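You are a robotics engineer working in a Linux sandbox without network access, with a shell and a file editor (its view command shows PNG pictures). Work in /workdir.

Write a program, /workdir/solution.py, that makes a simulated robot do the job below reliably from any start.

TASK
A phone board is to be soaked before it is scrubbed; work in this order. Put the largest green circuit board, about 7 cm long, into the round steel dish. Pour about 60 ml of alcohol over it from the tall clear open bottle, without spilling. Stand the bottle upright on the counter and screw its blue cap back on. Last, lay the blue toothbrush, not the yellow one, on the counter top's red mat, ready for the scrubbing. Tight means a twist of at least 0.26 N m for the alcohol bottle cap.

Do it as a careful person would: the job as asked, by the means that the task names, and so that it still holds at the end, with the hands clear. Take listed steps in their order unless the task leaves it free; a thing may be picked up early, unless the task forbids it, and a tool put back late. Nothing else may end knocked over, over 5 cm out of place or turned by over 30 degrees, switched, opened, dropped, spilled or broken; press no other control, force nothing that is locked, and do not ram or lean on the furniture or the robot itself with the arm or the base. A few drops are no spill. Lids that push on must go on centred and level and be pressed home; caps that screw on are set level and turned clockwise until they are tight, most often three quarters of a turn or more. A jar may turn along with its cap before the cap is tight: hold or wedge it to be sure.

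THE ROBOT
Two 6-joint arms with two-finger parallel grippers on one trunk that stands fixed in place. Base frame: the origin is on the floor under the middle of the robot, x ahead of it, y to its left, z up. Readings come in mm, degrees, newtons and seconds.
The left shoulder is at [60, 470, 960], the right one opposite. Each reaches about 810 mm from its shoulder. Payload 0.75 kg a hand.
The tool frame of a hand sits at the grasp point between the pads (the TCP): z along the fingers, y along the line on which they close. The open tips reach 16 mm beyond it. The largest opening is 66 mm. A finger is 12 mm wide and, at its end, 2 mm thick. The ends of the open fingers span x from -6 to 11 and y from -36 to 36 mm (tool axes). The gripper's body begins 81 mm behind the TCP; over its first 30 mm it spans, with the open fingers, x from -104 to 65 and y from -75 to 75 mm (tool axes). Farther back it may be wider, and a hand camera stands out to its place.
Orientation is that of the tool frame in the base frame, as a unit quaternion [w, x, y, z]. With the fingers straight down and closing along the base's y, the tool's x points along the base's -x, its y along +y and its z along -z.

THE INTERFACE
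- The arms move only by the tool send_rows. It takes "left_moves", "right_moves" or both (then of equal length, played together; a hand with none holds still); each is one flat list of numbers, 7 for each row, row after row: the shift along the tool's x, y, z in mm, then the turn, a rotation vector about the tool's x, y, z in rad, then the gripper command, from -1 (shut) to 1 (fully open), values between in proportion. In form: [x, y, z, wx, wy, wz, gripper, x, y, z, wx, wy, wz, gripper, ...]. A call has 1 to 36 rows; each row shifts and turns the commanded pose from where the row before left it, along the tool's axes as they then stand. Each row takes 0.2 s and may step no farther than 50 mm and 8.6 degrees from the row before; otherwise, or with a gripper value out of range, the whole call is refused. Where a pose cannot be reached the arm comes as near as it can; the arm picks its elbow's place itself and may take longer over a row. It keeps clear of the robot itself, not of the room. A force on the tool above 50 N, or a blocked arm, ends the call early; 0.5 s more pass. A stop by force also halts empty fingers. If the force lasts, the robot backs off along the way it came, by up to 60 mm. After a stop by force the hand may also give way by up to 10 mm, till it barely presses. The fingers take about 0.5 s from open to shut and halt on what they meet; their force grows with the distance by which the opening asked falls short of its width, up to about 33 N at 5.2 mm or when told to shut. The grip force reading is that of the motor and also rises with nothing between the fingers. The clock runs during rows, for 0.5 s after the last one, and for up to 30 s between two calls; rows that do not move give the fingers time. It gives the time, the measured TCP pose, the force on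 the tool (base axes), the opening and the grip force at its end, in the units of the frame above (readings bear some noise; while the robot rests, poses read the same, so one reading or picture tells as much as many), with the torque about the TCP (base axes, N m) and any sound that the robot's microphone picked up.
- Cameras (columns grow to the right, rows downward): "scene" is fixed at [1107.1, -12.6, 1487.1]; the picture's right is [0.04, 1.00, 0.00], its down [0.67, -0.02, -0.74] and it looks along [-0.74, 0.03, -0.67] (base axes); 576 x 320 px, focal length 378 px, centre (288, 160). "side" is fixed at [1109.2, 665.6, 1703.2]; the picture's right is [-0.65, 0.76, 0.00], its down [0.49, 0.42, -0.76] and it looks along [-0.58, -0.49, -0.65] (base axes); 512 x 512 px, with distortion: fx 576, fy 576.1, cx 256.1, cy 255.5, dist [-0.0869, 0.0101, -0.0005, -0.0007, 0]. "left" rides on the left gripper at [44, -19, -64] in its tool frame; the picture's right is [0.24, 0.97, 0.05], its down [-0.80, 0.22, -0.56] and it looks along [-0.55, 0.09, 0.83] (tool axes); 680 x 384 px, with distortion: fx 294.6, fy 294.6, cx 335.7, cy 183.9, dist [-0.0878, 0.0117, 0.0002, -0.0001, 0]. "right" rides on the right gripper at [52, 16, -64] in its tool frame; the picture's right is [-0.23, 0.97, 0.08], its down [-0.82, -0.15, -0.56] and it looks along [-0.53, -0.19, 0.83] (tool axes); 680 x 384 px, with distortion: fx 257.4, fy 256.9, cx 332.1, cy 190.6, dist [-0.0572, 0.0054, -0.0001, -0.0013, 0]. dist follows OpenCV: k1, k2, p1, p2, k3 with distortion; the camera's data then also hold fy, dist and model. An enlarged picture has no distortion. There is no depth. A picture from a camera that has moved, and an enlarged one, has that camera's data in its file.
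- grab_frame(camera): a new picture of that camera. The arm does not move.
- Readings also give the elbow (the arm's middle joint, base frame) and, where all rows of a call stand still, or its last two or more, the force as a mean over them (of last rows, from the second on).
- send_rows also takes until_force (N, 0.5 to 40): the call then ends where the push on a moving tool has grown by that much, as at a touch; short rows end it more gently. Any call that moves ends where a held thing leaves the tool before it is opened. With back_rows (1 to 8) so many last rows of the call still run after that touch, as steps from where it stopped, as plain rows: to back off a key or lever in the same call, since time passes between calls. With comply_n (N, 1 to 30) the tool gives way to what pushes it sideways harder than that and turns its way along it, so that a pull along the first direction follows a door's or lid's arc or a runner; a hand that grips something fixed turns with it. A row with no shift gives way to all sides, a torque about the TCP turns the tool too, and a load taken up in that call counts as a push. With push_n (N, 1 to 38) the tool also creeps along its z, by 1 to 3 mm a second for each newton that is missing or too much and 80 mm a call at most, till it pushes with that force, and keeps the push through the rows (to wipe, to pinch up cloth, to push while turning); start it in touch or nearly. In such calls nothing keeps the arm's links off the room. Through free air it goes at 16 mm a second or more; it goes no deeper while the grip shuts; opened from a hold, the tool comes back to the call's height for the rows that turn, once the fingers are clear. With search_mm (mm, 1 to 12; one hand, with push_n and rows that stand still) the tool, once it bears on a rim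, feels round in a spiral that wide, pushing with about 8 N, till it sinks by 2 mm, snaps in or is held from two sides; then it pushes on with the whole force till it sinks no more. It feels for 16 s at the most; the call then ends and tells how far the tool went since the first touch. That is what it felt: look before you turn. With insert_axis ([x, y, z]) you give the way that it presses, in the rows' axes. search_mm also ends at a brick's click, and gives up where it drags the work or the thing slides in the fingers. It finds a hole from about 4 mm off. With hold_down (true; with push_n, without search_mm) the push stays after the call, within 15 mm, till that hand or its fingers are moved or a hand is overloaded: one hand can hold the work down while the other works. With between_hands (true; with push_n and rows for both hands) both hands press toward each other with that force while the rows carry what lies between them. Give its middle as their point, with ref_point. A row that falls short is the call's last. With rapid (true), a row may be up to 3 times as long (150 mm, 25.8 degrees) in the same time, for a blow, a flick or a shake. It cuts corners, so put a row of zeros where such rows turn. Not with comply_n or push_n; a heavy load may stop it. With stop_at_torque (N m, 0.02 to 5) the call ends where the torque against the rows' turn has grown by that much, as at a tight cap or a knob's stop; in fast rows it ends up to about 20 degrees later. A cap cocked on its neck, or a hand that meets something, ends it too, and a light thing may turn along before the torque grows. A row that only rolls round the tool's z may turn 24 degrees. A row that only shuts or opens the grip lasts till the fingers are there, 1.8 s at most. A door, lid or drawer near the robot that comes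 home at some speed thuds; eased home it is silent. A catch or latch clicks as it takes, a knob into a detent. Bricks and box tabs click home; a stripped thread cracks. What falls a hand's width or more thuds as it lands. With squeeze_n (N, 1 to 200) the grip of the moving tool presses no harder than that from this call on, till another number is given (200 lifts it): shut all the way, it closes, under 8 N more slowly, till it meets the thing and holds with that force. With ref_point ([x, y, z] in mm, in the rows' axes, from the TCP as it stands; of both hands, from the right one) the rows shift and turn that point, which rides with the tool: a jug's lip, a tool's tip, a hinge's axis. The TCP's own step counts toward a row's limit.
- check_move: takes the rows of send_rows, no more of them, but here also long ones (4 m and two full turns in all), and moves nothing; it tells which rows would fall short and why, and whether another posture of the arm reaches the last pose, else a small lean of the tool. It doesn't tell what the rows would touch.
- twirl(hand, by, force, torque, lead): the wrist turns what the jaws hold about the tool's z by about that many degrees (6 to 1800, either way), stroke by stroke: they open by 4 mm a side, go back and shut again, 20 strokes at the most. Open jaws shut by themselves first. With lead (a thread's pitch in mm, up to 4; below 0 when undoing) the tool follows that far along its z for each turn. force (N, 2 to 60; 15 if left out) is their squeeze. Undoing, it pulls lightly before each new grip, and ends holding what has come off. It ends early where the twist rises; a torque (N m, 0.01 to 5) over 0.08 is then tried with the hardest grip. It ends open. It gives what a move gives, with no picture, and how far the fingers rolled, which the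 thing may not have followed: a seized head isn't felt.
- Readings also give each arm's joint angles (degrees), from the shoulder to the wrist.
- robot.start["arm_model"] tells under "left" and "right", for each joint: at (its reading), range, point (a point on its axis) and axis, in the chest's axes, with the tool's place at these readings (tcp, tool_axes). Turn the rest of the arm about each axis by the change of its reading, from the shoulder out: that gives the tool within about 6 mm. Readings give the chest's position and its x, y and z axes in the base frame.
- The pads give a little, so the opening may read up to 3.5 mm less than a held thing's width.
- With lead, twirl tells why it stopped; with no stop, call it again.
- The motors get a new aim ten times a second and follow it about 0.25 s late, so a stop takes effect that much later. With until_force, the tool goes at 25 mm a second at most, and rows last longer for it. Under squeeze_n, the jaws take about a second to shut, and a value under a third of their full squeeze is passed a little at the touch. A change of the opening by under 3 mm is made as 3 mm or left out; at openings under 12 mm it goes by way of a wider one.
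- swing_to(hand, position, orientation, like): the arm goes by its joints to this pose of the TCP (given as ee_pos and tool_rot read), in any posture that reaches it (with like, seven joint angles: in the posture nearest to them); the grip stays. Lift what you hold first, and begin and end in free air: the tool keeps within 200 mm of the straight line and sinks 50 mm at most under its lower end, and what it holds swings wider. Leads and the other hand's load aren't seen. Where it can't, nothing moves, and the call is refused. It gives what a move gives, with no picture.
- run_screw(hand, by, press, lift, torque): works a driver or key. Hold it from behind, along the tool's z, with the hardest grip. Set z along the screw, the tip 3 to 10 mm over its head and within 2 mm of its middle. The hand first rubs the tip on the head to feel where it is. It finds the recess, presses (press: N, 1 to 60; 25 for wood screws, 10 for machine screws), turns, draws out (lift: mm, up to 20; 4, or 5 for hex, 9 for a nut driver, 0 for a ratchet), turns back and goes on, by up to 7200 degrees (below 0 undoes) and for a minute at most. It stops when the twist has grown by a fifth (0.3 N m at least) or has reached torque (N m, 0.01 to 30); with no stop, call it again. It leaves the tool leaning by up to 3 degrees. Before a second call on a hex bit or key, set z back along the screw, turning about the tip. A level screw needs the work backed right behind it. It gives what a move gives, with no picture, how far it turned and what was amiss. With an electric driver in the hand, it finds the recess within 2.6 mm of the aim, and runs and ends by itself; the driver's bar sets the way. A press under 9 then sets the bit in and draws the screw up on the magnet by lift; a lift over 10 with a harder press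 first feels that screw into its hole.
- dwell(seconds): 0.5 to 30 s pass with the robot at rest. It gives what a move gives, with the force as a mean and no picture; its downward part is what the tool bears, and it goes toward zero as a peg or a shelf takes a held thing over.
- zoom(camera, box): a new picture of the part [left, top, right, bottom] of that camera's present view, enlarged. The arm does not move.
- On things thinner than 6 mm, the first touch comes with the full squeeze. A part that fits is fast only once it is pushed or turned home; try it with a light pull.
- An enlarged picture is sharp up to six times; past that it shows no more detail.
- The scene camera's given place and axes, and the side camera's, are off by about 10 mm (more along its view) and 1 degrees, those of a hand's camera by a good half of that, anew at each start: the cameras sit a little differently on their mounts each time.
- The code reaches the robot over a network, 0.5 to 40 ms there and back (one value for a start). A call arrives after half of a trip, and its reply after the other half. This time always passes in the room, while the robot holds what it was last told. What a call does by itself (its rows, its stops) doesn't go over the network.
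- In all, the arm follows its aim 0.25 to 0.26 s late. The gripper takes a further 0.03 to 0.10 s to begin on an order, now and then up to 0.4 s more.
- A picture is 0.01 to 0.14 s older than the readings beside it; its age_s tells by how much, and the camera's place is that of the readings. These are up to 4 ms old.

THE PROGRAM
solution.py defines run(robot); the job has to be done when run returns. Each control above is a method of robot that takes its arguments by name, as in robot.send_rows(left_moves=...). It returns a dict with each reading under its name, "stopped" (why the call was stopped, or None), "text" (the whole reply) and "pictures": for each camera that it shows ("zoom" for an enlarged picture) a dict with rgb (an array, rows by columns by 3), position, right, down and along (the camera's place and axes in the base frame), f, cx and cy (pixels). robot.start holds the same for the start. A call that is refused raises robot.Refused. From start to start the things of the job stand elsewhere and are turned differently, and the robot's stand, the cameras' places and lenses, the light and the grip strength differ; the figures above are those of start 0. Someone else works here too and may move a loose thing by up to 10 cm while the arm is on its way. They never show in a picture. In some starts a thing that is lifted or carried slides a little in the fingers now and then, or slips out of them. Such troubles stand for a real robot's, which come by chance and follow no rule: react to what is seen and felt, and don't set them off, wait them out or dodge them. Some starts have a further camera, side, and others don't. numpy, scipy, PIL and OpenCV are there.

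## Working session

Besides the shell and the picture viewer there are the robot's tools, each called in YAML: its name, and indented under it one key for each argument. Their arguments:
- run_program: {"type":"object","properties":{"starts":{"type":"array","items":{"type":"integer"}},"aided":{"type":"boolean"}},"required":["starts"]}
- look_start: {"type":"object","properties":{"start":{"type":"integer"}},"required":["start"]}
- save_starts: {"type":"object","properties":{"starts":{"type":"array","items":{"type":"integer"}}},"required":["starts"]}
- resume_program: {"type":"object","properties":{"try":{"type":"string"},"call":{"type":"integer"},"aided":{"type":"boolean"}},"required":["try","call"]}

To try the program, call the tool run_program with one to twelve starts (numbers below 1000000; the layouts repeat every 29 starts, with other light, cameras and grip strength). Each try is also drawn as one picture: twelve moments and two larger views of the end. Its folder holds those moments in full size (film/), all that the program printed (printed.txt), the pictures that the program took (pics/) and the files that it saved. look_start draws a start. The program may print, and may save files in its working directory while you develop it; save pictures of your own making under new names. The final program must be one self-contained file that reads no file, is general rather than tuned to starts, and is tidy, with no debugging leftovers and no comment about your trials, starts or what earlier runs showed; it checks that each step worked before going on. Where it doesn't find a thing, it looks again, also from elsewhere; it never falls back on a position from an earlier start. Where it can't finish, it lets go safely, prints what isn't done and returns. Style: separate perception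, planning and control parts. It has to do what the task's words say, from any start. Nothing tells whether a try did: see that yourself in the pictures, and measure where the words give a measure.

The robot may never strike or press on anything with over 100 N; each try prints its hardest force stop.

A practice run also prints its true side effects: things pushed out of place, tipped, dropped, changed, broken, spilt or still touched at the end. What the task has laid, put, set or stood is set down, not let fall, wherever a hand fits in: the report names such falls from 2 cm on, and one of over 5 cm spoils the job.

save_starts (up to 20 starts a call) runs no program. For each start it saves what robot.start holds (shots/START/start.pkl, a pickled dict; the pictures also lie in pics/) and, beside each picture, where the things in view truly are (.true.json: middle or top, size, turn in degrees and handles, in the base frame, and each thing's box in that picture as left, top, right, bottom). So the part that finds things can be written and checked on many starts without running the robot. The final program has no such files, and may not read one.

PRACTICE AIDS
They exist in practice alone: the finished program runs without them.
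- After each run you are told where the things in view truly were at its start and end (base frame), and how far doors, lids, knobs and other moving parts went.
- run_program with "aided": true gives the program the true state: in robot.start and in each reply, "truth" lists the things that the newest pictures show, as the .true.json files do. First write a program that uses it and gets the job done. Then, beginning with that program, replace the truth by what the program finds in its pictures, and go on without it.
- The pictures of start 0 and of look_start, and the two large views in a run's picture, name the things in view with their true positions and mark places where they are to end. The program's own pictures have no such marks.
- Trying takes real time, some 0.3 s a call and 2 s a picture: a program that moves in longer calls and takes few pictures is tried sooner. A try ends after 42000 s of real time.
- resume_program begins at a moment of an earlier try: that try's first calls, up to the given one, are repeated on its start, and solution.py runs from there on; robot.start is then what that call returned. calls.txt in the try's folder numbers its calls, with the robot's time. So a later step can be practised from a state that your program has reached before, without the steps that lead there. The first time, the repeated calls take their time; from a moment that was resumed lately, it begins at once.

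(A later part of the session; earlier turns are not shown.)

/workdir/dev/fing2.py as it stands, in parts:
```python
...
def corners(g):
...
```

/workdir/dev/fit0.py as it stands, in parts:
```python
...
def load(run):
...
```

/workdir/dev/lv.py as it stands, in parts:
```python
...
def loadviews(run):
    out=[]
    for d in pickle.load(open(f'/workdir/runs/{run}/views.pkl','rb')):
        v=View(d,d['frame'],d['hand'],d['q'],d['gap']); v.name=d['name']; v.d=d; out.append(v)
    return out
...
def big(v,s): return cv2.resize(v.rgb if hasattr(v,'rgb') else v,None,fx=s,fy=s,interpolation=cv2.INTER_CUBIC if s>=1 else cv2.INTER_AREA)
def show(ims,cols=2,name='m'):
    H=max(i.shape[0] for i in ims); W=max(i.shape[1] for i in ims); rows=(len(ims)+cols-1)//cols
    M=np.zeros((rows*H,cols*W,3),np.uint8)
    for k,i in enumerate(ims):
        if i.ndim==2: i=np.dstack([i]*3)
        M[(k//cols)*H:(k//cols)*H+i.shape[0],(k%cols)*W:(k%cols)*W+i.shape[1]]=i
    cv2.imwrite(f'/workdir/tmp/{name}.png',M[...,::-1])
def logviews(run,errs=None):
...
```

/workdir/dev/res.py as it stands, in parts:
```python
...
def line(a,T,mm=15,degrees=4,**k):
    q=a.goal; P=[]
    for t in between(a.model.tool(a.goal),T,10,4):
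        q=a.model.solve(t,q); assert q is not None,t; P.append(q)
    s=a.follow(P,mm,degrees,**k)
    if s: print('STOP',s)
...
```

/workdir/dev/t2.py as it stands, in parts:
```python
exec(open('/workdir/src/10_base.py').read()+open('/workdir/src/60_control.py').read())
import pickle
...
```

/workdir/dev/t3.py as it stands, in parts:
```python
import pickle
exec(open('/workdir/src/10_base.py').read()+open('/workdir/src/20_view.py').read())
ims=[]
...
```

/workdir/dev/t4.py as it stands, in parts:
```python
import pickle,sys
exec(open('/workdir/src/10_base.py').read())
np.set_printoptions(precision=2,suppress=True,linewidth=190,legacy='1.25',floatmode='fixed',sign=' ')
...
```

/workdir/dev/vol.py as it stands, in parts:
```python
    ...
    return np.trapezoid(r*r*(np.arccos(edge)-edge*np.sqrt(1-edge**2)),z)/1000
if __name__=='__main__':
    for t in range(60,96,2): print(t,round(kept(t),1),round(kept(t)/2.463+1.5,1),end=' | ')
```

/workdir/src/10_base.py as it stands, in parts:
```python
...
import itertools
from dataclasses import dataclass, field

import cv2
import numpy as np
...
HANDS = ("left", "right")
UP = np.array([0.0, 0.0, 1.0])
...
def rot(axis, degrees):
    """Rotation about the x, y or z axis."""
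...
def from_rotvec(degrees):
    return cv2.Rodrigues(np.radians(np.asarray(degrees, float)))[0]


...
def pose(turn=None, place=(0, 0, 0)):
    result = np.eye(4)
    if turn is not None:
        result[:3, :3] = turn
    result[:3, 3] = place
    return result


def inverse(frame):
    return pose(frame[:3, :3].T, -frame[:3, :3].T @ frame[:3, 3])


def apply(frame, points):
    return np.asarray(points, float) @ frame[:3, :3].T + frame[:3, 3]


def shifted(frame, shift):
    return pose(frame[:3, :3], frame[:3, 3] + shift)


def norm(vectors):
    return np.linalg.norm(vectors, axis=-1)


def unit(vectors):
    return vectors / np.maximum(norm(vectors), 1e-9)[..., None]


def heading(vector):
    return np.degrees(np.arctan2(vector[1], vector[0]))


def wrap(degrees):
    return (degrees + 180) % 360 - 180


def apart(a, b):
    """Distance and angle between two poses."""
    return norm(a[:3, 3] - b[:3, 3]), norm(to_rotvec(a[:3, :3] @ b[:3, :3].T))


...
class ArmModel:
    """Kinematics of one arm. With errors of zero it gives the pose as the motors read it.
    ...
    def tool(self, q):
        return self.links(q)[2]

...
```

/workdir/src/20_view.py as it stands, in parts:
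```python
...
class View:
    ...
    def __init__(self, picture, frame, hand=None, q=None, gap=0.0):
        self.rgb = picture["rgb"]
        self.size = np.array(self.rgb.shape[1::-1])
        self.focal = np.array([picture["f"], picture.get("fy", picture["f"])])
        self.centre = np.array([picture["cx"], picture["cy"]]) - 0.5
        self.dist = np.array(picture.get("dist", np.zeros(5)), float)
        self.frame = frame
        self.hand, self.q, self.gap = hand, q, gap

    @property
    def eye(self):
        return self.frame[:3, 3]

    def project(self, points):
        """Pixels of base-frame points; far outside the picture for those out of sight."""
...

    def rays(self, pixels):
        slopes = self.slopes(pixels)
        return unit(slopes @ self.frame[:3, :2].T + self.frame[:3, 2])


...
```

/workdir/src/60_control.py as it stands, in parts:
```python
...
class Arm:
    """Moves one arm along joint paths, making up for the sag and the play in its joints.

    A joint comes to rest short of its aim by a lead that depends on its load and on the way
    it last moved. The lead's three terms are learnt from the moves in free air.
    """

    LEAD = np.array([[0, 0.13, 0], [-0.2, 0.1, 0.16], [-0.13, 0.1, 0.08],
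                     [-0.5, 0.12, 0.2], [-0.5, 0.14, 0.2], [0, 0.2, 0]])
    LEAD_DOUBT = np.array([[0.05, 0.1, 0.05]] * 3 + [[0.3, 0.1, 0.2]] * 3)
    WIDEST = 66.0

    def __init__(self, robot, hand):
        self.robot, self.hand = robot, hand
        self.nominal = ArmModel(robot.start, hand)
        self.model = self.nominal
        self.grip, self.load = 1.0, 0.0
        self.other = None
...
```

View /workdir/tmp/m.png

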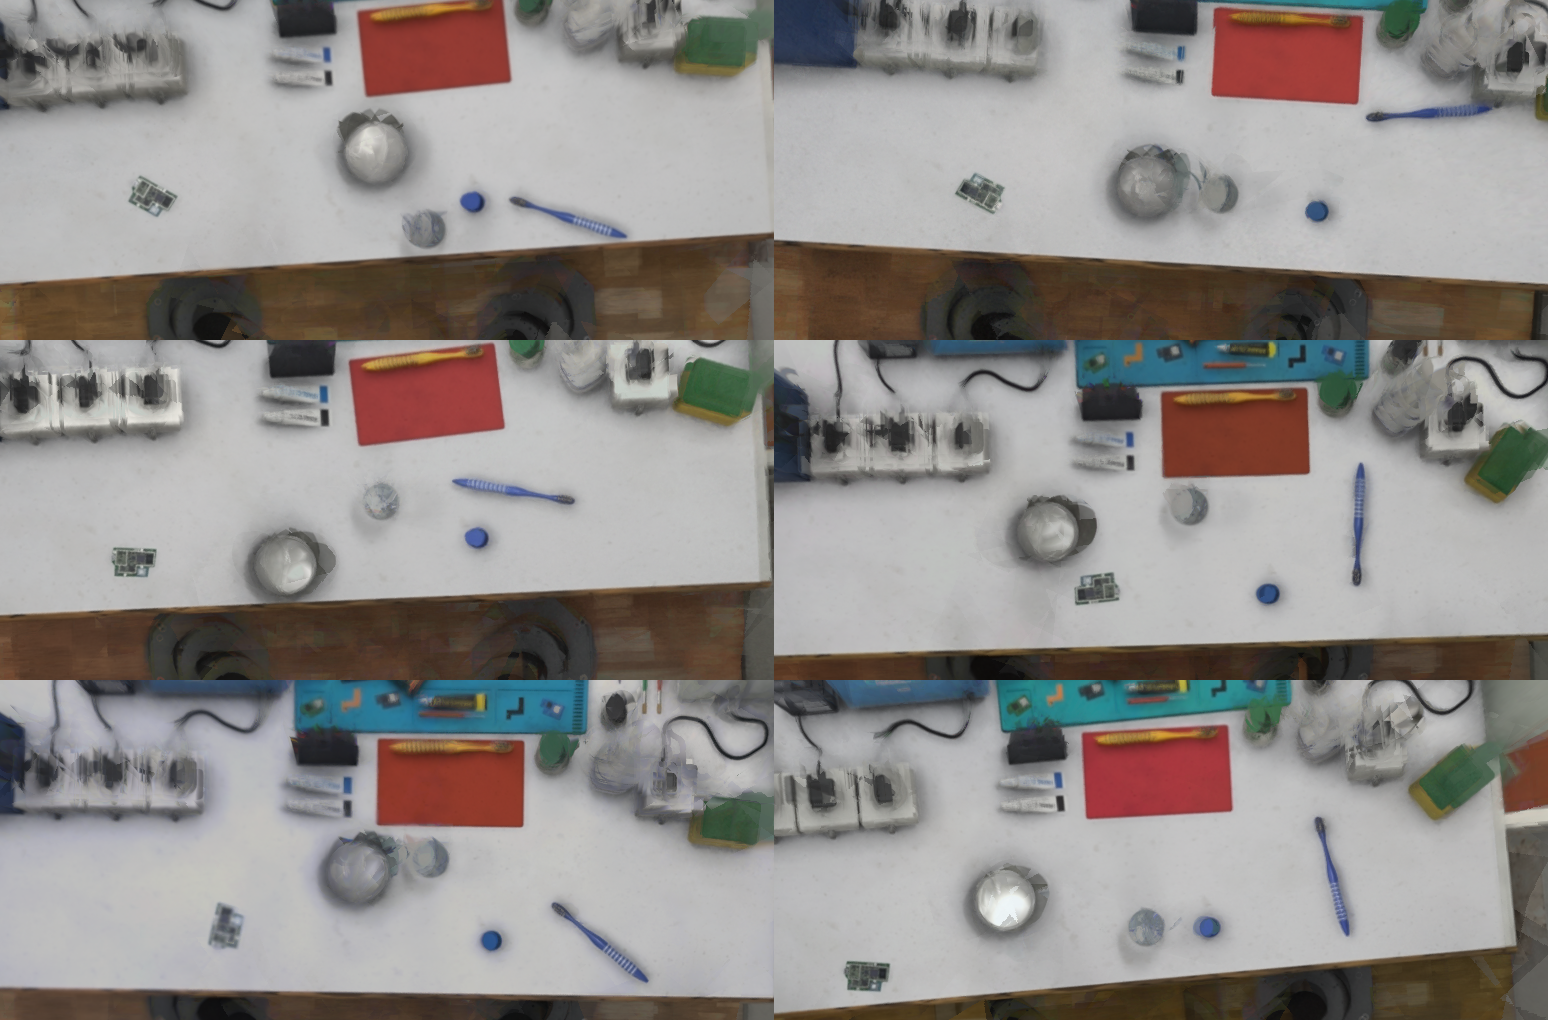

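```bash
cd /workdir && python - <<'E'
s=open('src/10_base.py').read()
s=s.replace("from dataclasses import dataclass, field\n","from dataclasses import dataclass, field\nfrom functools import cached_property, lru_cache\n")
s=s.rstrip()+'''


def circle(radius, z, count=48):
    angles = np.linspace(0, 2 * np.pi, count, endpoint=False)
    return np.c_[radius * np.cos(angles), radius * np.sin(angles), np.full(count, z)]


def box(xs, ys, zs):
    return np.array(list(itertools.product(xs, ys, zs)), float)


def wire(corners, step):
    """Points along the twelve edges of a box or wedge, at most a step apart."""
    edges = [(corners[i], corners[i | bit]) for i in range(8) for bit in (1, 2, 4) if not i & bit]
    return np.vstack([np.linspace(a, b, int(norm(b - a) / step) + 2) for a, b in edges])


def finger_parts(gap):
    """The two wedge-shaped fingers in the tool frame."""
    wedge = np.vstack([box((-3, 9), (0, 2.5), [16]), box((-25, 31), (0, 28), [-35])])
    return [(wedge + [0, gap / 2, 0]) * [1, side, 1] for side in (1, -1)]


def body_parts(gap):
    """Finger roots, rail, motor, bracket and camera of a hand, as boxes in the tool frame."""
    root = box((-22, 28), (gap / 2, gap / 2 + 30), (-73, -35))
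    return [root, root * [1, -1, 1], box((-28, 28), (-78, 78), (-97, -73)),
            box((-38, 30), (-32, 32), (-200, -97)), box((-106, -35), (-25, 25), (-138, -93)),
            box((40, 66), (-30, 30), (-92, -68))]


'''
open('src/10_base.py','w').write(s)
s=open('src/20_view.py').read()
s=s.replace('''        self.hand, self.q, self.gap = hand, q, gap
''','''        self.hand, self.q, self.gap = hand, q, gap
        self.blockers = []
''')
s=s.replace('''    def rays(self, pixels):
        slopes = self.slopes(pixels)
        return unit(slopes @ self.frame[:3, :2].T + self.frame[:3, 2])
''','''    @cached_property
    def hidden(self):
        """Mask of the pixels that the blockers (hands and what they hold) cover."""
        mask = np.zeros(self.rgb.shape[:2], np.uint8)
        for points in self.blockers:
            pixels = self.project(points)
            pixels = pixels[pixels[:, 0] > -1e4].astype(np.int32)
            if len(pixels) > 2:
                cv2.fillConvexPoly(mask, cv2.convexHull(pixels), 1)
        reach = 2 * int(0.018 * self.focal[0]) + 1
        return cv2.dilate(mask, np.ones((reach, reach), np.uint8)) > 0

    @cached_property
    def cues(self):
        """Pictures of single qualities, free of colour cast and exposure; NaN where hidden."""
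        logs = np.log(cv2.GaussianBlur(self.rgb.astype(np.float32), (0, 0), 0.6) + 10)
        shown = logs[~self.hidden][::7]
        greys = shown[(np.ptp(shown, axis=1) < 0.35) & (shown.max(1) < np.log(262))]
        if len(greys) > 50:
            light = greys.mean(1)
            logs -= np.median(greys[light > np.percentile(light, 90) - 0.35], axis=0)
        r, g, b = logs.transpose(2, 0, 1)
        dark = -logs.mean(2)
        smooth = cv2.GaussianBlur(dark, (0, 0), 0.7 * np.sqrt(self.focal[0] / 280))
        slope = np.hypot(*np.gradient(smooth)) * np.sqrt(self.focal[0] / 280)
        cues = {"dark": dark, "blueness": np.minimum(b - r, 2 * (b - g)),
                "red": ramp(r - g - 0.7 * np.maximum(g - b, 0), 0.25, 0.4),
                "edge": ramp(slope, 0.015, 0.05)}
        cues["blue"] = ramp(cues["blueness"], 0.1, 0.4)
        colour = np.ptp(logs, axis=2)
        cues["cover"] = np.max([ramp(dark, 0.3, 0.5), ramp(colour, 0.12, 0.2), cues["edge"]], 0)
        cues["circuit"] = cues["cover"] * ramp(g - np.maximum(r, b), -0.3, -0.15)
        return {name: np.where(self.hidden, np.nan, cue).astype(np.float32)
                for name, cue in cues.items()}

    def sample(self, cue, pixels):
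        """A cue's values at a grid of pixels; NaN where nothing is seen."""
        return cv2.remap(self.cues[cue], pixels.astype(np.float32), None, cv2.INTER_LINEAR,
                         borderValue=np.nan)


def ramp(values, low, high):
    return np.clip((values - low) / (high - low), 0, 1)
''')
open('src/20_view.py','w').write(s)
s=open('src/60_control.py').read()
s=s.replace('''[[0, 0.13, 0], [-0.2, 0.1, 0.16], [-0.13, 0.1, 0.08],
                     [-0.5, 0.12, 0.2], [-0.5, 0.14, 0.2], [0, 0.2, 0]]''','''[[0, 0.15, 0], [-0.19, 0.3, 0.13], [-0.1, 0.13, 0.08],
                     [-0.35, 0.14, 0.15], [-0.3, 0.18, 0.2], [0, 0.2, 0]]''')
s=s.replace("[[0.05, 0.1, 0.05]] * 3","[[0.03, 0.1, 0.03]] * 3")
open('src/60_control.py','w').write(s)
E
cat > src/30_detect.py <<'E'
# ======================================================================================
# Perception: finding the things
# ======================================================================================
# A thing's frame has its origin in the middle of its underside, z up and x along its length.

BOARD_HALF = (33.0, 21.2)
DISH_RADIUS, DISH_HEIGHT = 49.0, 42.0
CAP_RADIUS, CAP_HEIGHT = 15.0, 16.0
BOTTLE_RADIUS, BOTTLE_HEIGHT, NECK_RADIUS = 29.0, 148.0, 11.8
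BOTTLE_PROFILE = ([0, 96, 100, 105, 110, 120, 125, 128, 148],
                  [28.8, 28.8, 28.2, 26.3, 23, 16, 12.9, 11.9, 11.8])
LOW_STRIPE, TOP_STRIPE, NECK_RING = (27.8, 32.3), (83.8, 88.3), (130.5, 132.7)
BRUSH_PROFILE = ([-92, -85, -68, -55, -30, 0, 60, 80, 92], [2, 6, 6, 3.2, 3.5, 7, 6.5, 4, 1.5])


def band(u, v, *limits):
    """Mask of the rings between successive pairs of radii."""
    return np.searchsorted(limits, np.hypot(u, v), side="right") % 2 == 1


def slab(u, v, half_length, half_width):
    return (np.abs(u) < half_length) & (np.abs(v) < half_width)


def brush_shape(u, v, margin):
    return slab(u, v, 92 + margin, np.interp(u, *BRUSH_PROFILE) + margin)


def pattern(name, u, v):
    """How a thing looks from above: layers of (height, cue, where it shows, where it doesn't)."""
    if name == "cap":
        return [(CAP_HEIGHT, "blue", band(u, v, 0, 14), band(u, v, 17, 26))]
    if name == "dish":
        return [(DISH_HEIGHT, "edge", band(u, v, 47.5, 50), band(u, v, 42, 45, 53, 56))]
    if name == "bottle":
        return [(np.mean(TOP_STRIPE), "blue", band(u, v, 27.5, 30.5), band(u, v, 19, 23, 35, 39)),
                (np.mean(NECK_RING), "blue", band(u, v, 12, 15), band(u, v, 0, 8, 19, 22))]
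    if name == "board":
        return [(2, "circuit", slab(u, v, 31, 21), slab(u, v, 46, 35) & ~slab(u, v, 34, 23))]
    if name == "brush":
        return [(6, "blue", brush_shape(u, v, -0.5) & (u > -62),
                 brush_shape(u, v, 9) & ~brush_shape(u, v, 1.5))]
    return [(2, "red", slab(u, v, 108, 52), slab(u, v, 120, 64) & ~slab(u, v, 110, 54))]


def arcs(eye, radius, z, inward, side=0):
    """Edge points of a level circle, each with a step along it and a step to its inner side.

    A side of 1 keeps the part that faces the eye, and -1 the part that faces away.
    """
    points, outward = circle(radius, z), circle(1, 0)
    keep = side * ((eye - points) * outward).sum(1) >= 0
    return np.stack([points, np.cross(UP, outward), inward[0] * outward + inward[1] * UP], 1)[keep]


def sides(xs, half_widths, z):
    """Edge points, as from arcs, of the two long sides of a flat thing."""
    return np.array([[[x, side * half, z], [1, 0, 0], [0, -side, 0]]
                     for x, half in zip(xs, half_widths) for side in (1, -1)])


def disc_outline(eye, radius, bottom, top):
    near, far = (bottom, top) if eye[2] > top else (top, bottom)
    return np.vstack([arcs(eye, radius, near, (-1, 0), 1), arcs(eye, radius, far, (-1, 0), -1)])


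def outline(name, eye):
    """The edges of a thing as seen from an eye in its frame, and the cue that rises inward."""
    if name == "cap":
        return "blueness", disc_outline(eye, CAP_RADIUS, 0, CAP_HEIGHT - 0.5)
    if name == "dish":
        return "dark", arcs(eye, DISH_RADIUS, DISH_HEIGHT, (0, 0))
    if name == "bottle":
        return "blueness", np.vstack([
            arcs(eye, BOTTLE_RADIUS, LOW_STRIPE[0], (0, 1), 1),
            arcs(eye, BOTTLE_RADIUS, LOW_STRIPE[1], (0, -1), 1),
            arcs(eye, BOTTLE_RADIUS, TOP_STRIPE[0], (0, 1), 1),
            arcs(eye, BOTTLE_RADIUS, TOP_STRIPE[1], (0, -1), int(eye[2] < TOP_STRIPE[1])),
            disc_outline(eye, CAP_RADIUS, *NECK_RING)])
    if name == "board":
        return "dark", sides(np.arange(-21, 22, 2), np.full(22, BOARD_HALF[1]), 1.5)
    xs = np.arange(-56, 84, 4)
    return "blueness", sides(xs, np.interp(xs, *BRUSH_PROFILE), 5)


def grid(low, high, step):
    """Level grid of (x, y) over a rectangle."""
    return np.stack(np.meshgrid(*(np.arange(a, b, step) for a, b in zip(low, high)),
                                indexing="ij"), -1)


def overhead(views, cue, cells, z):
    """Each view's cue on a level plane, as if seen from above."""
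    points = np.insert(cells.astype(float), 2, z, axis=-1)
    return np.array([view.sample(cue, view.project(points)) for view in views])


def search(name, views, z, low, high, step=2.0):
    """Where a thing that stands at height z best matches its pattern: (frame, score)."""
    reach = {"brush": 104, "mat": 136}.get(name, 60)
    cells = grid(np.subtract(low, reach), np.add(high, reach), step)
    offsets = grid([-reach] * 2, [reach + 1] * 2, step)
    maps = []
    for height, cue, *_ in pattern(name, *offsets.T):
        stack = overhead(views, cue, cells, z + height)
        count = np.isfinite(stack).sum(0)
        maps.append(np.dstack([np.nansum(stack, 0) / np.maximum(count, 1), count > 0]))

    def mean_under(mask, seen, unseen):
        total, share = cv2.filter2D(seen.astype(np.float32), -1, mask / mask.sum()).T
        return ((total + 0.3 * unseen * (1 - share)) / (0.3 + 0.7 * share)).T

    best = (None, -np.inf)
    inner = np.s_[int(reach / step):-int(reach / step)]
    yaws = {"board": range(0, 180, 6), "brush": range(0, 360, 3), "mat": range(0, 180, 3)}
    for yaw in yaws.get(name, [0]):
        u, v = np.moveaxis(offsets @ rot("z", yaw)[:2, :2], -1, 0)
        score = np.min([mean_under(on, seen, 0) - mean_under(off, seen, 1)
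                        for seen, (*_, on, off) in zip(maps, pattern(name, u, v))], 0)[inner, inner]
        top = np.unravel_index(score.argmax(), score.shape)
        if score[top] > best[1]:
            best = pose(rot("z", yaw), [*cells[inner, inner][top], z]), score[top]
    return best


def trace_edges(name, view, frame, reach):
    """Look for a thing's edges within reach (mm) of where its frame puts them.

    Returns the edge points that were found, their pixels, the edges' normals in the picture
    and the number of points that were in sight.
    """
    cue, edges = outline(name, apply(inverse(frame), view.eye))
    pixels, along, inward = (view.project(apply(frame, edges[:, 0] + 0.1 * step))
                             for step in (0, edges[:, 1], edges[:, 2]))
    normals = unit((along - pixels) @ [[0, 1], [-1, 0]])
    sense = np.sign(((inward - pixels) * normals).sum(1, keepdims=True))
    blur = max(1.0, view.focal[0] / 600)
    span = max(reach * view.focal[0] / norm(view.eye - frame[:3, 3]), 2 * blur)
    steps = np.linspace(-span, span, 41)
    ahead, behind = (view.sample(cue, pixels[:, None] + (steps + s)[:, None] * normals[:, None])
                     for s in (blur, -blur))
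    rise = np.where(sense == 0, np.abs(ahead - behind), sense * (ahead - behind))
    in_sight = np.isfinite(rise).all(1)
    peak = (np.nan_to_num(rise) * (1 - 0.4 * (steps / span) ** 2)).argmax(1)
    found = in_sight & (rise[np.arange(len(peak)), peak] > 0.07) & (peak % 40 > 0)
    return (edges[found, 0], (pixels + steps[peak, None] * normals)[found], normals[found],
            in_sight.sum())


def fit_outline(name, views, frame, doubt, reaches=(4, 2.5, 1.5)):
    """Move a thing's frame until its edges lie on those in the views.

    doubt tells how far the frame may be off along and about the base's axes.
    Returns the new frame and the share of the edge points in sight that bear it out.
    """
    middle = apply(frame, [0, 0, 75 if name == "bottle" else 0])
    change, start = np.zeros(6), frame

    def moved(change):
        shift, turn = np.split(change * doubt, 2)
        return pose(from_rotvec(turn), middle + shift) @ shifted(start, -middle)

    def misses(change, traces):
        frame = moved(change)
        return np.concatenate([
            ((view.project(apply(frame, points)) - pixels) * normals).sum(1)
            / (0.4 + view.focal[0] * (0.001 + 0.3 / norm(view.eye - middle)))
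            for view, (points, pixels, normals, _) in zip(views, traces)] + [change])

    for reach in reaches:
        traces = [trace_edges(name, view, moved(change), reach) for view in views]
        fit = least_squares(misses, change, args=(traces,), loss="cauchy", max_nfev=12)
        change = fit.x
    in_sight = max(sum(trace[3] for trace in traces), 24)
    return moved(change), np.sum(np.abs(fit.fun[:-6]) < 2) / in_sight


E
cat >> dev/lv.py <<'E'
NAMES=dict(board='donor board',dish='steel wash dish',bottle='alcohol bottle',cap='alcohol bottle cap',brush='old toothbrush',mat='red heat mat')
def calviews(run):
    st,V=logviews(run); e=np.load(f'/workdir/runs/{run}/err.npy'); M={h:ArmModel(st,h,x) for h,x in zip(HANDS,e)}
    for v in V: v.blockers=[apply(M[v.hand].tool(v.q),wire(p,6)) for p in finger_parts(v.gap)+body_parts(v.gap)[:2]]
    T={o['name']:o for o in st['truth']}
    return V,T,M
E
cat > dev/p7.py <<'E'
exec(open('/workdir/dev/lv.py').read())
import time
for r in sys.argv[1:]:
    V,T,M=calviews('008_start'+r); z=T['repair counter']['top'][2]; X=np.load(f'runs/008_start{r}/X.npy')[:,2]-z
    c=np.arange(-50,50,.5); mode=c[np.exp(-.5*((X[:,None]-c)/2.5)**2).sum(0).argmax()]; s=f'{r:>2} {mode:4.1f}'; t=time.time()
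    for n,N in NAMES.items():
        F,sc=search(n,V,z+mode-4,(250,-520),(700,520)); o=T[N]; sup=0
        if n!='mat': F,sup=fit_outline(n,V,F,np.array([2 if n in('board','brush') else 5]*2+[5,0,0,5*(n in('board','brush'))]))
        d=F[:3,3]-[*(o.get('centre') or o['top'])[:2],z]; dy=wrap(heading(F[:3,0])-o['yaw'])
        s+=f' |{sc:.2f} {sup:.2f} '+' '.join(f'{x:4.1f}' for x in d[:3-(n=='mat')])+(f' {dy:4.0f}' if n in('board','brush','mat') else '')
    print(s,int(time.time()-t),flush=True)
E
export OMP_NUM_THREADS=1; python dev/p7.py 0 1 4 5 7 8 > tmp/a & python dev/p7.py 12 14 17 19 20 21 > tmp/b; wait; cat tmp/a tmp/b
```

```text
 0  4.0 |0.78 0.90  0.2  0.9 -0.8  180 |0.37 0.94 -0.1  1.4  0.2 |0.12 0.65  0.8  1.1  1.1 |0.90 0.94  0.9  1.0 -1.6 |0.78 1.00  1.3  2.9 -0.3    0 |0.86 0.00  3.0  1.0    0 8
 1  5.5 |0.73 0.73 -0.7  4.6 -0.3    0 |0.48 0.97  0.2  5.3  0.0 |0.22 0.68  1.7  5.1  1.0 |0.82 0.95  2.8  4.9  0.2 |0.75 0.98  5.5  6.0 -0.1    1 |0.85 0.00  3.0  7.0    1 8
 4  3.0 |0.77 0.92 -0.3  5.2 -1.8  179 |0.41 0.98 -0.6  4.9 -0.4 |0.15 0.71  0.9  5.0  0.3 |0.80 0.86  0.5  4.6  0.6 |0.71 1.00  1.3  2.9  0.4    0 |0.71 0.00  2.0  5.0    1 8
 5 10.0 |0.80 0.93 -0.5  2.8  3.3    0 |0.40 0.96  2.1  2.8  3.8 |0.16 0.70  2.0  2.0  4.2 |0.79 0.95  4.0  2.1  1.3 |0.78 0.99  6.0  6.1  3.2    2 |0.82 0.00  4.0  4.0    1 8
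 7  5.5 |0.82 0.98  3.3  0.7 -1.8  180 |0.47 0.97  3.2  0.8  0.2 |0.17 0.65  3.3  0.5  1.6 |0.84 1.00  2.9  0.6  0.7 |0.82 1.00  2.7  1.8  0.1    0 |0.87 0.00  4.0  1.0    0 8
 8  4.0 |0.82 0.93 -2.9  4.0  0.2 -179 |0.51 0.98  0.0  4.4 -0.8 |0.19 0.69  1.5  5.8  0.7 |0.84 0.97  3.7  4.7 -0.4 |0.74 0.98  5.1 10.0 -0.3    0 |0.81 0.00  5.0  8.0    0 8
12 -3.5 |0.61 0.71 -1.5  3.3 -6.2    0 |0.40 0.97 -0.3  3.1 -4.7 |0.18 0.80  1.2  4.0 -4.7 |0.88 0.99 -0.4  2.2 -5.4 |0.78 1.00  3.2  0.1 -6.5    1 |0.81 0.00  2.0  4.0    2 8
14  2.5 |0.82 0.97  1.8 -0.9 -0.2   -1 |0.45 0.98  2.1  0.2 -0.8 |0.16 0.74  2.4 -0.2  0.4 |0.87 0.96  2.9 -1.5  1.5 |0.72 0.99  3.0 -0.3 -1.6    0 |0.81 0.00  4.0 -1.0    1 8
17  8.0 |0.68 0.87  3.0  4.1  0.7  179 |0.47 0.95  4.7  1.7  2.1 |0.14 0.65  3.8  1.4  3.8 |0.88 0.93  4.2  1.2  0.5 |0.71 0.97  6.0  0.7  2.0   -0 |0.81 0.00  6.0  0.0    2 8
19  5.0 |0.72 0.82 -4.2 -0.8 -1.1  179 |0.34 0.93 -4.6 -1.3 -0.5 |0.22 0.74 -5.5 -1.5  1.8 |0.85 0.86 -5.5 -0.6 -0.7 |0.78 1.00 -5.7 -0.2  1.5   -0 |0.80 0.00 -4.0 -1.0    1 8
20  4.5 |0.82 1.00  8.2 -1.0  0.9  180 |0.46 0.96  5.4 -1.7  0.1 |0.18 0.62  3.2 -1.8  1.3 |0.70 0.81  2.4 -1.9 -0.3 |0.74 1.00 -2.9 -3.2  0.1   -1 |0.84 0.00  4.0 -3.0   -1 8
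21 -0.5 |0.79 0.89 -1.0 -1.9 -4.0   -1 |0.40 0.94 -0.7  0.1 -3.6 |0.07 0.64 -0.3  0.1 -1.7 |0.82 0.99 -1.3 -0.9 -2.3 |0.76 0.97 -1.3 -3.0 -4.3   -0 |0.84 0.00  1.0  0.0    3 8
```

```bash
cd /workdir && cat > dev/p8.py <<'E'
exec(open('/workdir/dev/lv.py').read())
ims=[]
for r in sys.argv[1:]:
    V,T,M=calviews('008_start'+r); z=T['repair counter']['top'][2]; c=np.array(T['alcohol bottle']['centre'][:2]); F,_=fit_outline('bottle',V,pose(None,[*c,z]),np.array([5,5,5,0,0,0]),(8,4,2))
    cells=grid(c-100,c+100,2)
    for h in (30,86,131.6):
        O=overhead(V,'blue',cells,F[2,3]+h); ims.append(big((np.nan_to_num(np.nanmean(O,0))*255).astype(np.uint8),2.5))
    print(np.isfinite(O[:,50,50]).sum())
    vs=[v for v,o in zip(V,O) if np.isfinite(o[50,50])]
    for v in vs[::len(vs)//3][:3]:
        p=v.project(apply(F,[0,0,100])); ims.append(big(cv2.getRectSubPix(v.rgb,(125,125),tuple(p)),2))
show(ims,6)
E
python -W ignore dev/p8.py 0 21 17
```

```text
9
6
10
```

View /workdir/tmp/m.png

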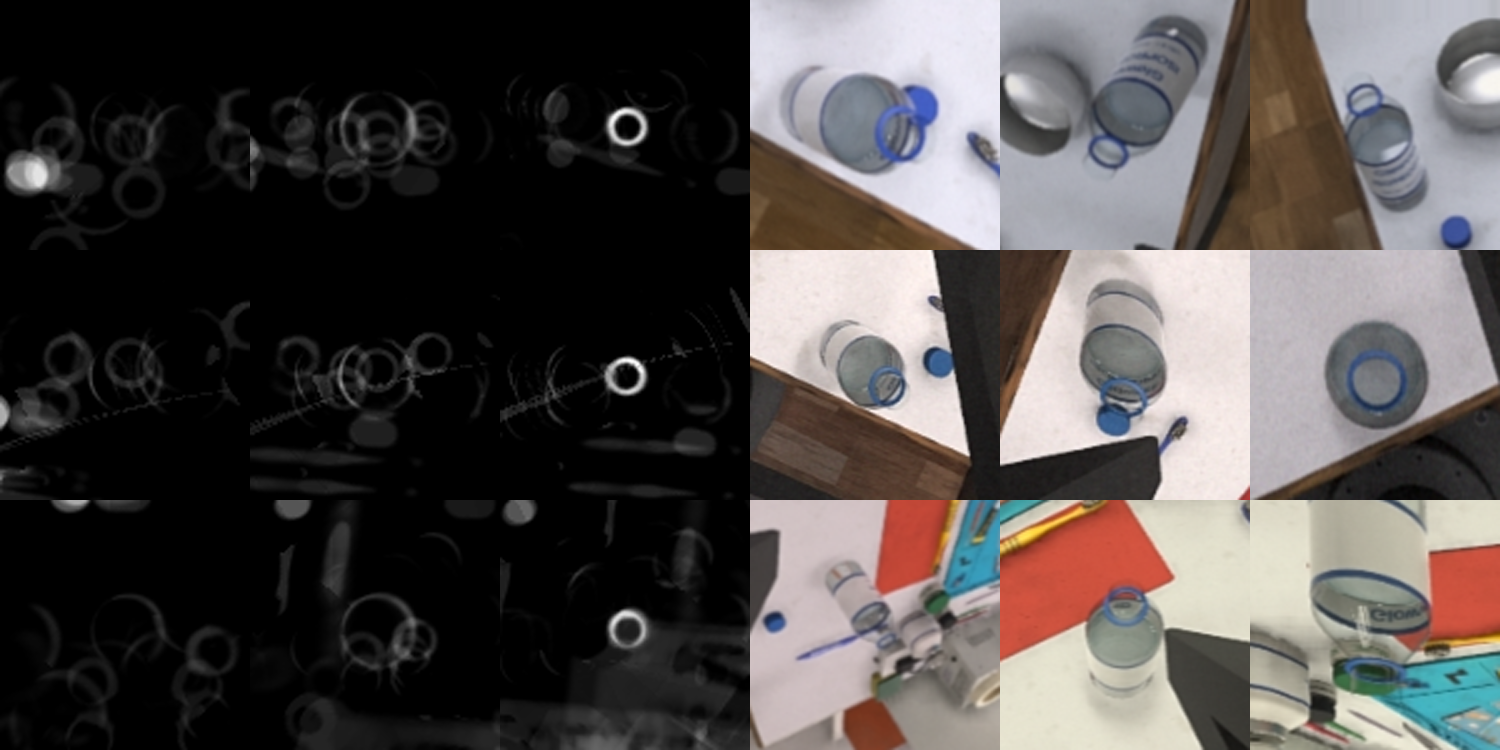

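```bash
cd /workdir && sed -i 's/score = np.min(\[mean_under/score = np.sum([mean_under/; s/(27.8, 32.3), (83.8, 88.3), (130.5, 132.7)/(28.3, 32.8), (84.3, 88.8), (131.0, 133.2)/' src/30_detect.py && cat > dev/p3.py <<'E'
exec(open('/workdir/dev/lv.py').read())
def unwrap(v,B,S=5,r=28.6):
    a0=heading(-apply(inverse(B),v.eye)); a,h=np.meshgrid(np.radians(a0+np.arange(-65,65,.5)),np.arange(92,30,-1/S))
    px=v.project(apply(B,np.stack([r*np.cos(a),r*np.sin(a),h],-1))).astype(np.float32)
    im=cv2.remap(v.rgb,px[...,0],px[...,1],cv2.INTER_CUBIC)
    for k in range(35,92,5): cv2.line(im,(125,(92-k)*S),(131,(92-k)*S),(255,0,0)); cv2.putText(im,str(k),(132,(92-k)*S+4),0,.35,(255,255,0))
    return im
if __name__=='__main__':
    ims=[]
    for v in loadviews(sys.argv[1]):
        if v.name!='level': continue
        B,x=fit_outline('bottle',[v],v.d['B'],np.array([2,2,2,3,3,0]),(6,4,2,1.5)); print(v.d.get('n'),x,(B-v.d['B'])@[0,0,75,1],B[:3,2]*57.3); ims.append(unwrap(v,B,7))
    show(ims,6)
E
python dev/p3.py 007_start22
```

```text
0 0.9308176100628931 [ 0.34  2.21 -1.52  0.  ] [-0.55  1.1  57.29]
74 0.9147286821705426 [-0.4   2.64 -1.47  0.  ] [-0.7   0.39 57.29]
77 0.9444444444444444 [-0.61  2.43 -1.75  0.  ] [-0.78  0.47 57.29]
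80 0.9307692307692308 [-0.48  2.45 -1.26  0.  ] [-0.89  0.37 57.29]
83 0.90625 [-0.9   2.86 -1.76  0.  ] [-1.5   2.58 57.22]
86 0.90625 [-0.55  2.85 -1.72  0.  ] [-1.88  2.8  57.2 ]
```

View /workdir/tmp/m.png

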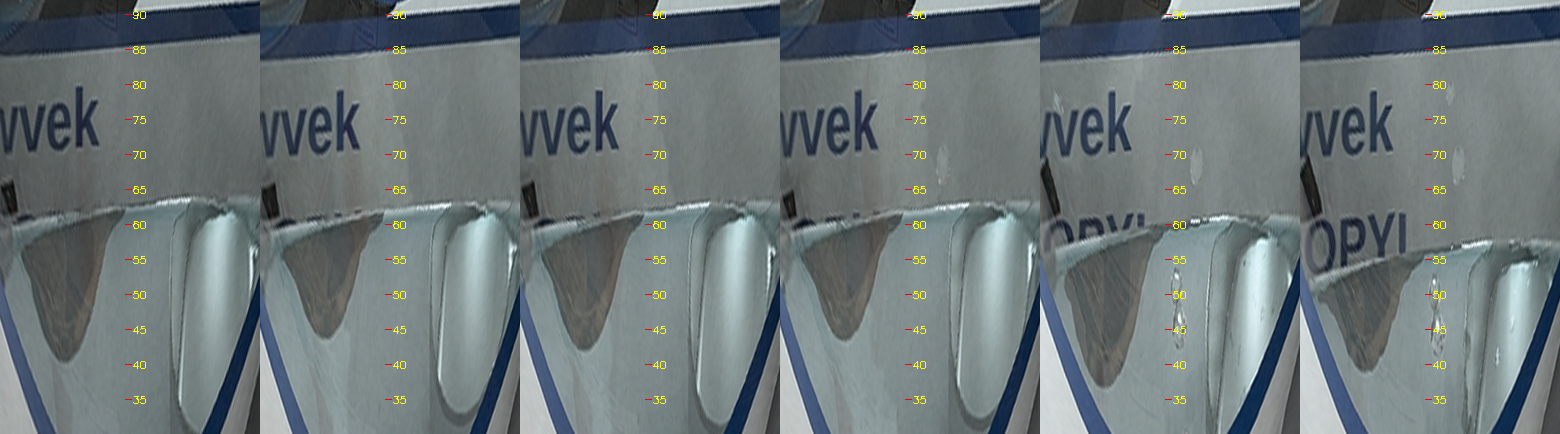

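```bash
cd /workdir && cat >> src/30_detect.py <<'E'
LEAST_SCORE = {"board": 0.45, "dish": 0.2, "bottle": 0.35, "cap": 0.5, "brush": 0.45, "mat": 0.5}
WORKSPACE = ((230, -560), (720, 540))


def locate(name, views, counter, near=None, reach=130, height_doubt=0.7):
    """The frame of a thing on the counter, near a place or anywhere; None if it isn't seen."""
    low, high = WORKSPACE if near is None else (near[:2] - reach, near[:2] + reach)
    frame, score = search(name, views, counter, low, high)
    support = 1.0
    if name != "mat":
        turn = 4 if name in ("board", "brush") else 0
        frame, support = fit_outline(name, views, frame, np.array([2, 2, height_doubt, 0, 0, turn]))
    note("locate", name, len(views), score, support, frame[:3, 3], heading(frame[:3, 0]))
    return frame if score > LEAST_SCORE[name] and support > 0.45 else None


def rough_counter_height(points):
    """The counter lies just under the level at which most feature points gather."""
    levels = np.arange(650, 900, 0.5)
    crowd = np.exp(-0.5 * ((points[:, 2:] - levels) / 2.5) ** 2).sum(0)
    return levels[crowd.argmax()] - 4


class Ground:
    """Map of the counter: where it is bare, and where other things stand on it."""

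    STEP = 4.0
    LOW, HIGH = np.array([200, -680]), np.array([820, 680])

    def __init__(self, views, counter, things):
        cells = grid(self.LOW, self.HIGH, self.STEP)
        stack = overhead(views, "cover", cells, counter)
        bare = np.nansum(stack, 0) < 0.4 * np.isfinite(stack).sum(0)
        bare |= ~ndimage.binary_opening(~bare, iterations=2, border_value=1)
        labels = ndimage.label(ndimage.binary_opening(bare, iterations=5))[0]
        bare = labels == np.bincount(labels.ravel(), labels.ravel() > 0).argmax()
        others = ~bare & (np.cumsum(bare, 0) > 0)
        for name, frame in things.items():
            u, v = np.moveaxis((cells - frame[:2, 3]) @ frame[:2, :2], -1, 0)
            others &= ~{"mat": slab(u, v, 114, 80), "brush": slab(u, v, 98, 12),
                        "dish": band(u, v, 0, 92), "bottle": band(u, v, 0, 70),
                        "board": band(u, v, 0, 50), "cap": band(u, v, 0, 35)}[name]
        others = ndimage.binary_opening(others, iterations=3, border_value=1)
        depth = ndimage.distance_transform_edt
        self.bare_radius = self.STEP * depth(bare)
        self.clutter_distance = self.STEP * (depth(~others) - depth(others))

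    def read(self, layer, points):
        cells = (np.atleast_2d(points)[:, :2] - self.LOW) / self.STEP
        return ndimage.map_coordinates(layer, cells.T, order=1, mode="nearest")


@dataclass
class Scene:
    """What is known of the counter and the things of the job."""

    counter: float
    ground: Ground = None
    things: dict = field(default_factory=dict)


E
cat >> dev/lv.py <<'E'
def note(*a): pass
E
cat > dev/p9.py <<'E'
exec(open('/workdir/dev/lv.py').read())
ims=[]
for r in sys.argv[1:]:
    V,T,M=calviews('008_start'+r); z=rough_counter_height(np.load(f'runs/008_start{r}/X.npy'))
    th={n:locate(n,V,z,np.array(T[N].get('centre') or T[N]['top']),30,5) for n,N in NAMES.items()}
    z=np.median([f[2,3] for n,f in th.items() if n!='mat'])
    G=Ground(V,z,th); pickle.dump((z,th,G.__dict__),open(f'tmp/scene{r}.pkl','wb'))
    c=np.nan_to_num(np.nanmean(overhead(V,'cover',grid(G.LOW,G.HIGH,4),z),0),nan=1); im=np.dstack([200*(1-c)+30]*3)
    im[...,0]+=70*(G.clutter_distance<0); im[...,2]-=40*(G.bare_radius>0); im[...,0]-=40*(G.bare_radius>42)
    ims.append(big(np.clip(im,0,255).astype(np.uint8)[::-1,::-1].copy(),1.5))
show(ims,3)
E
python -W ignore dev/p9.py 0 1 4 5 7 8 12 14 17 19 20 21
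```

```text
(no output)
```

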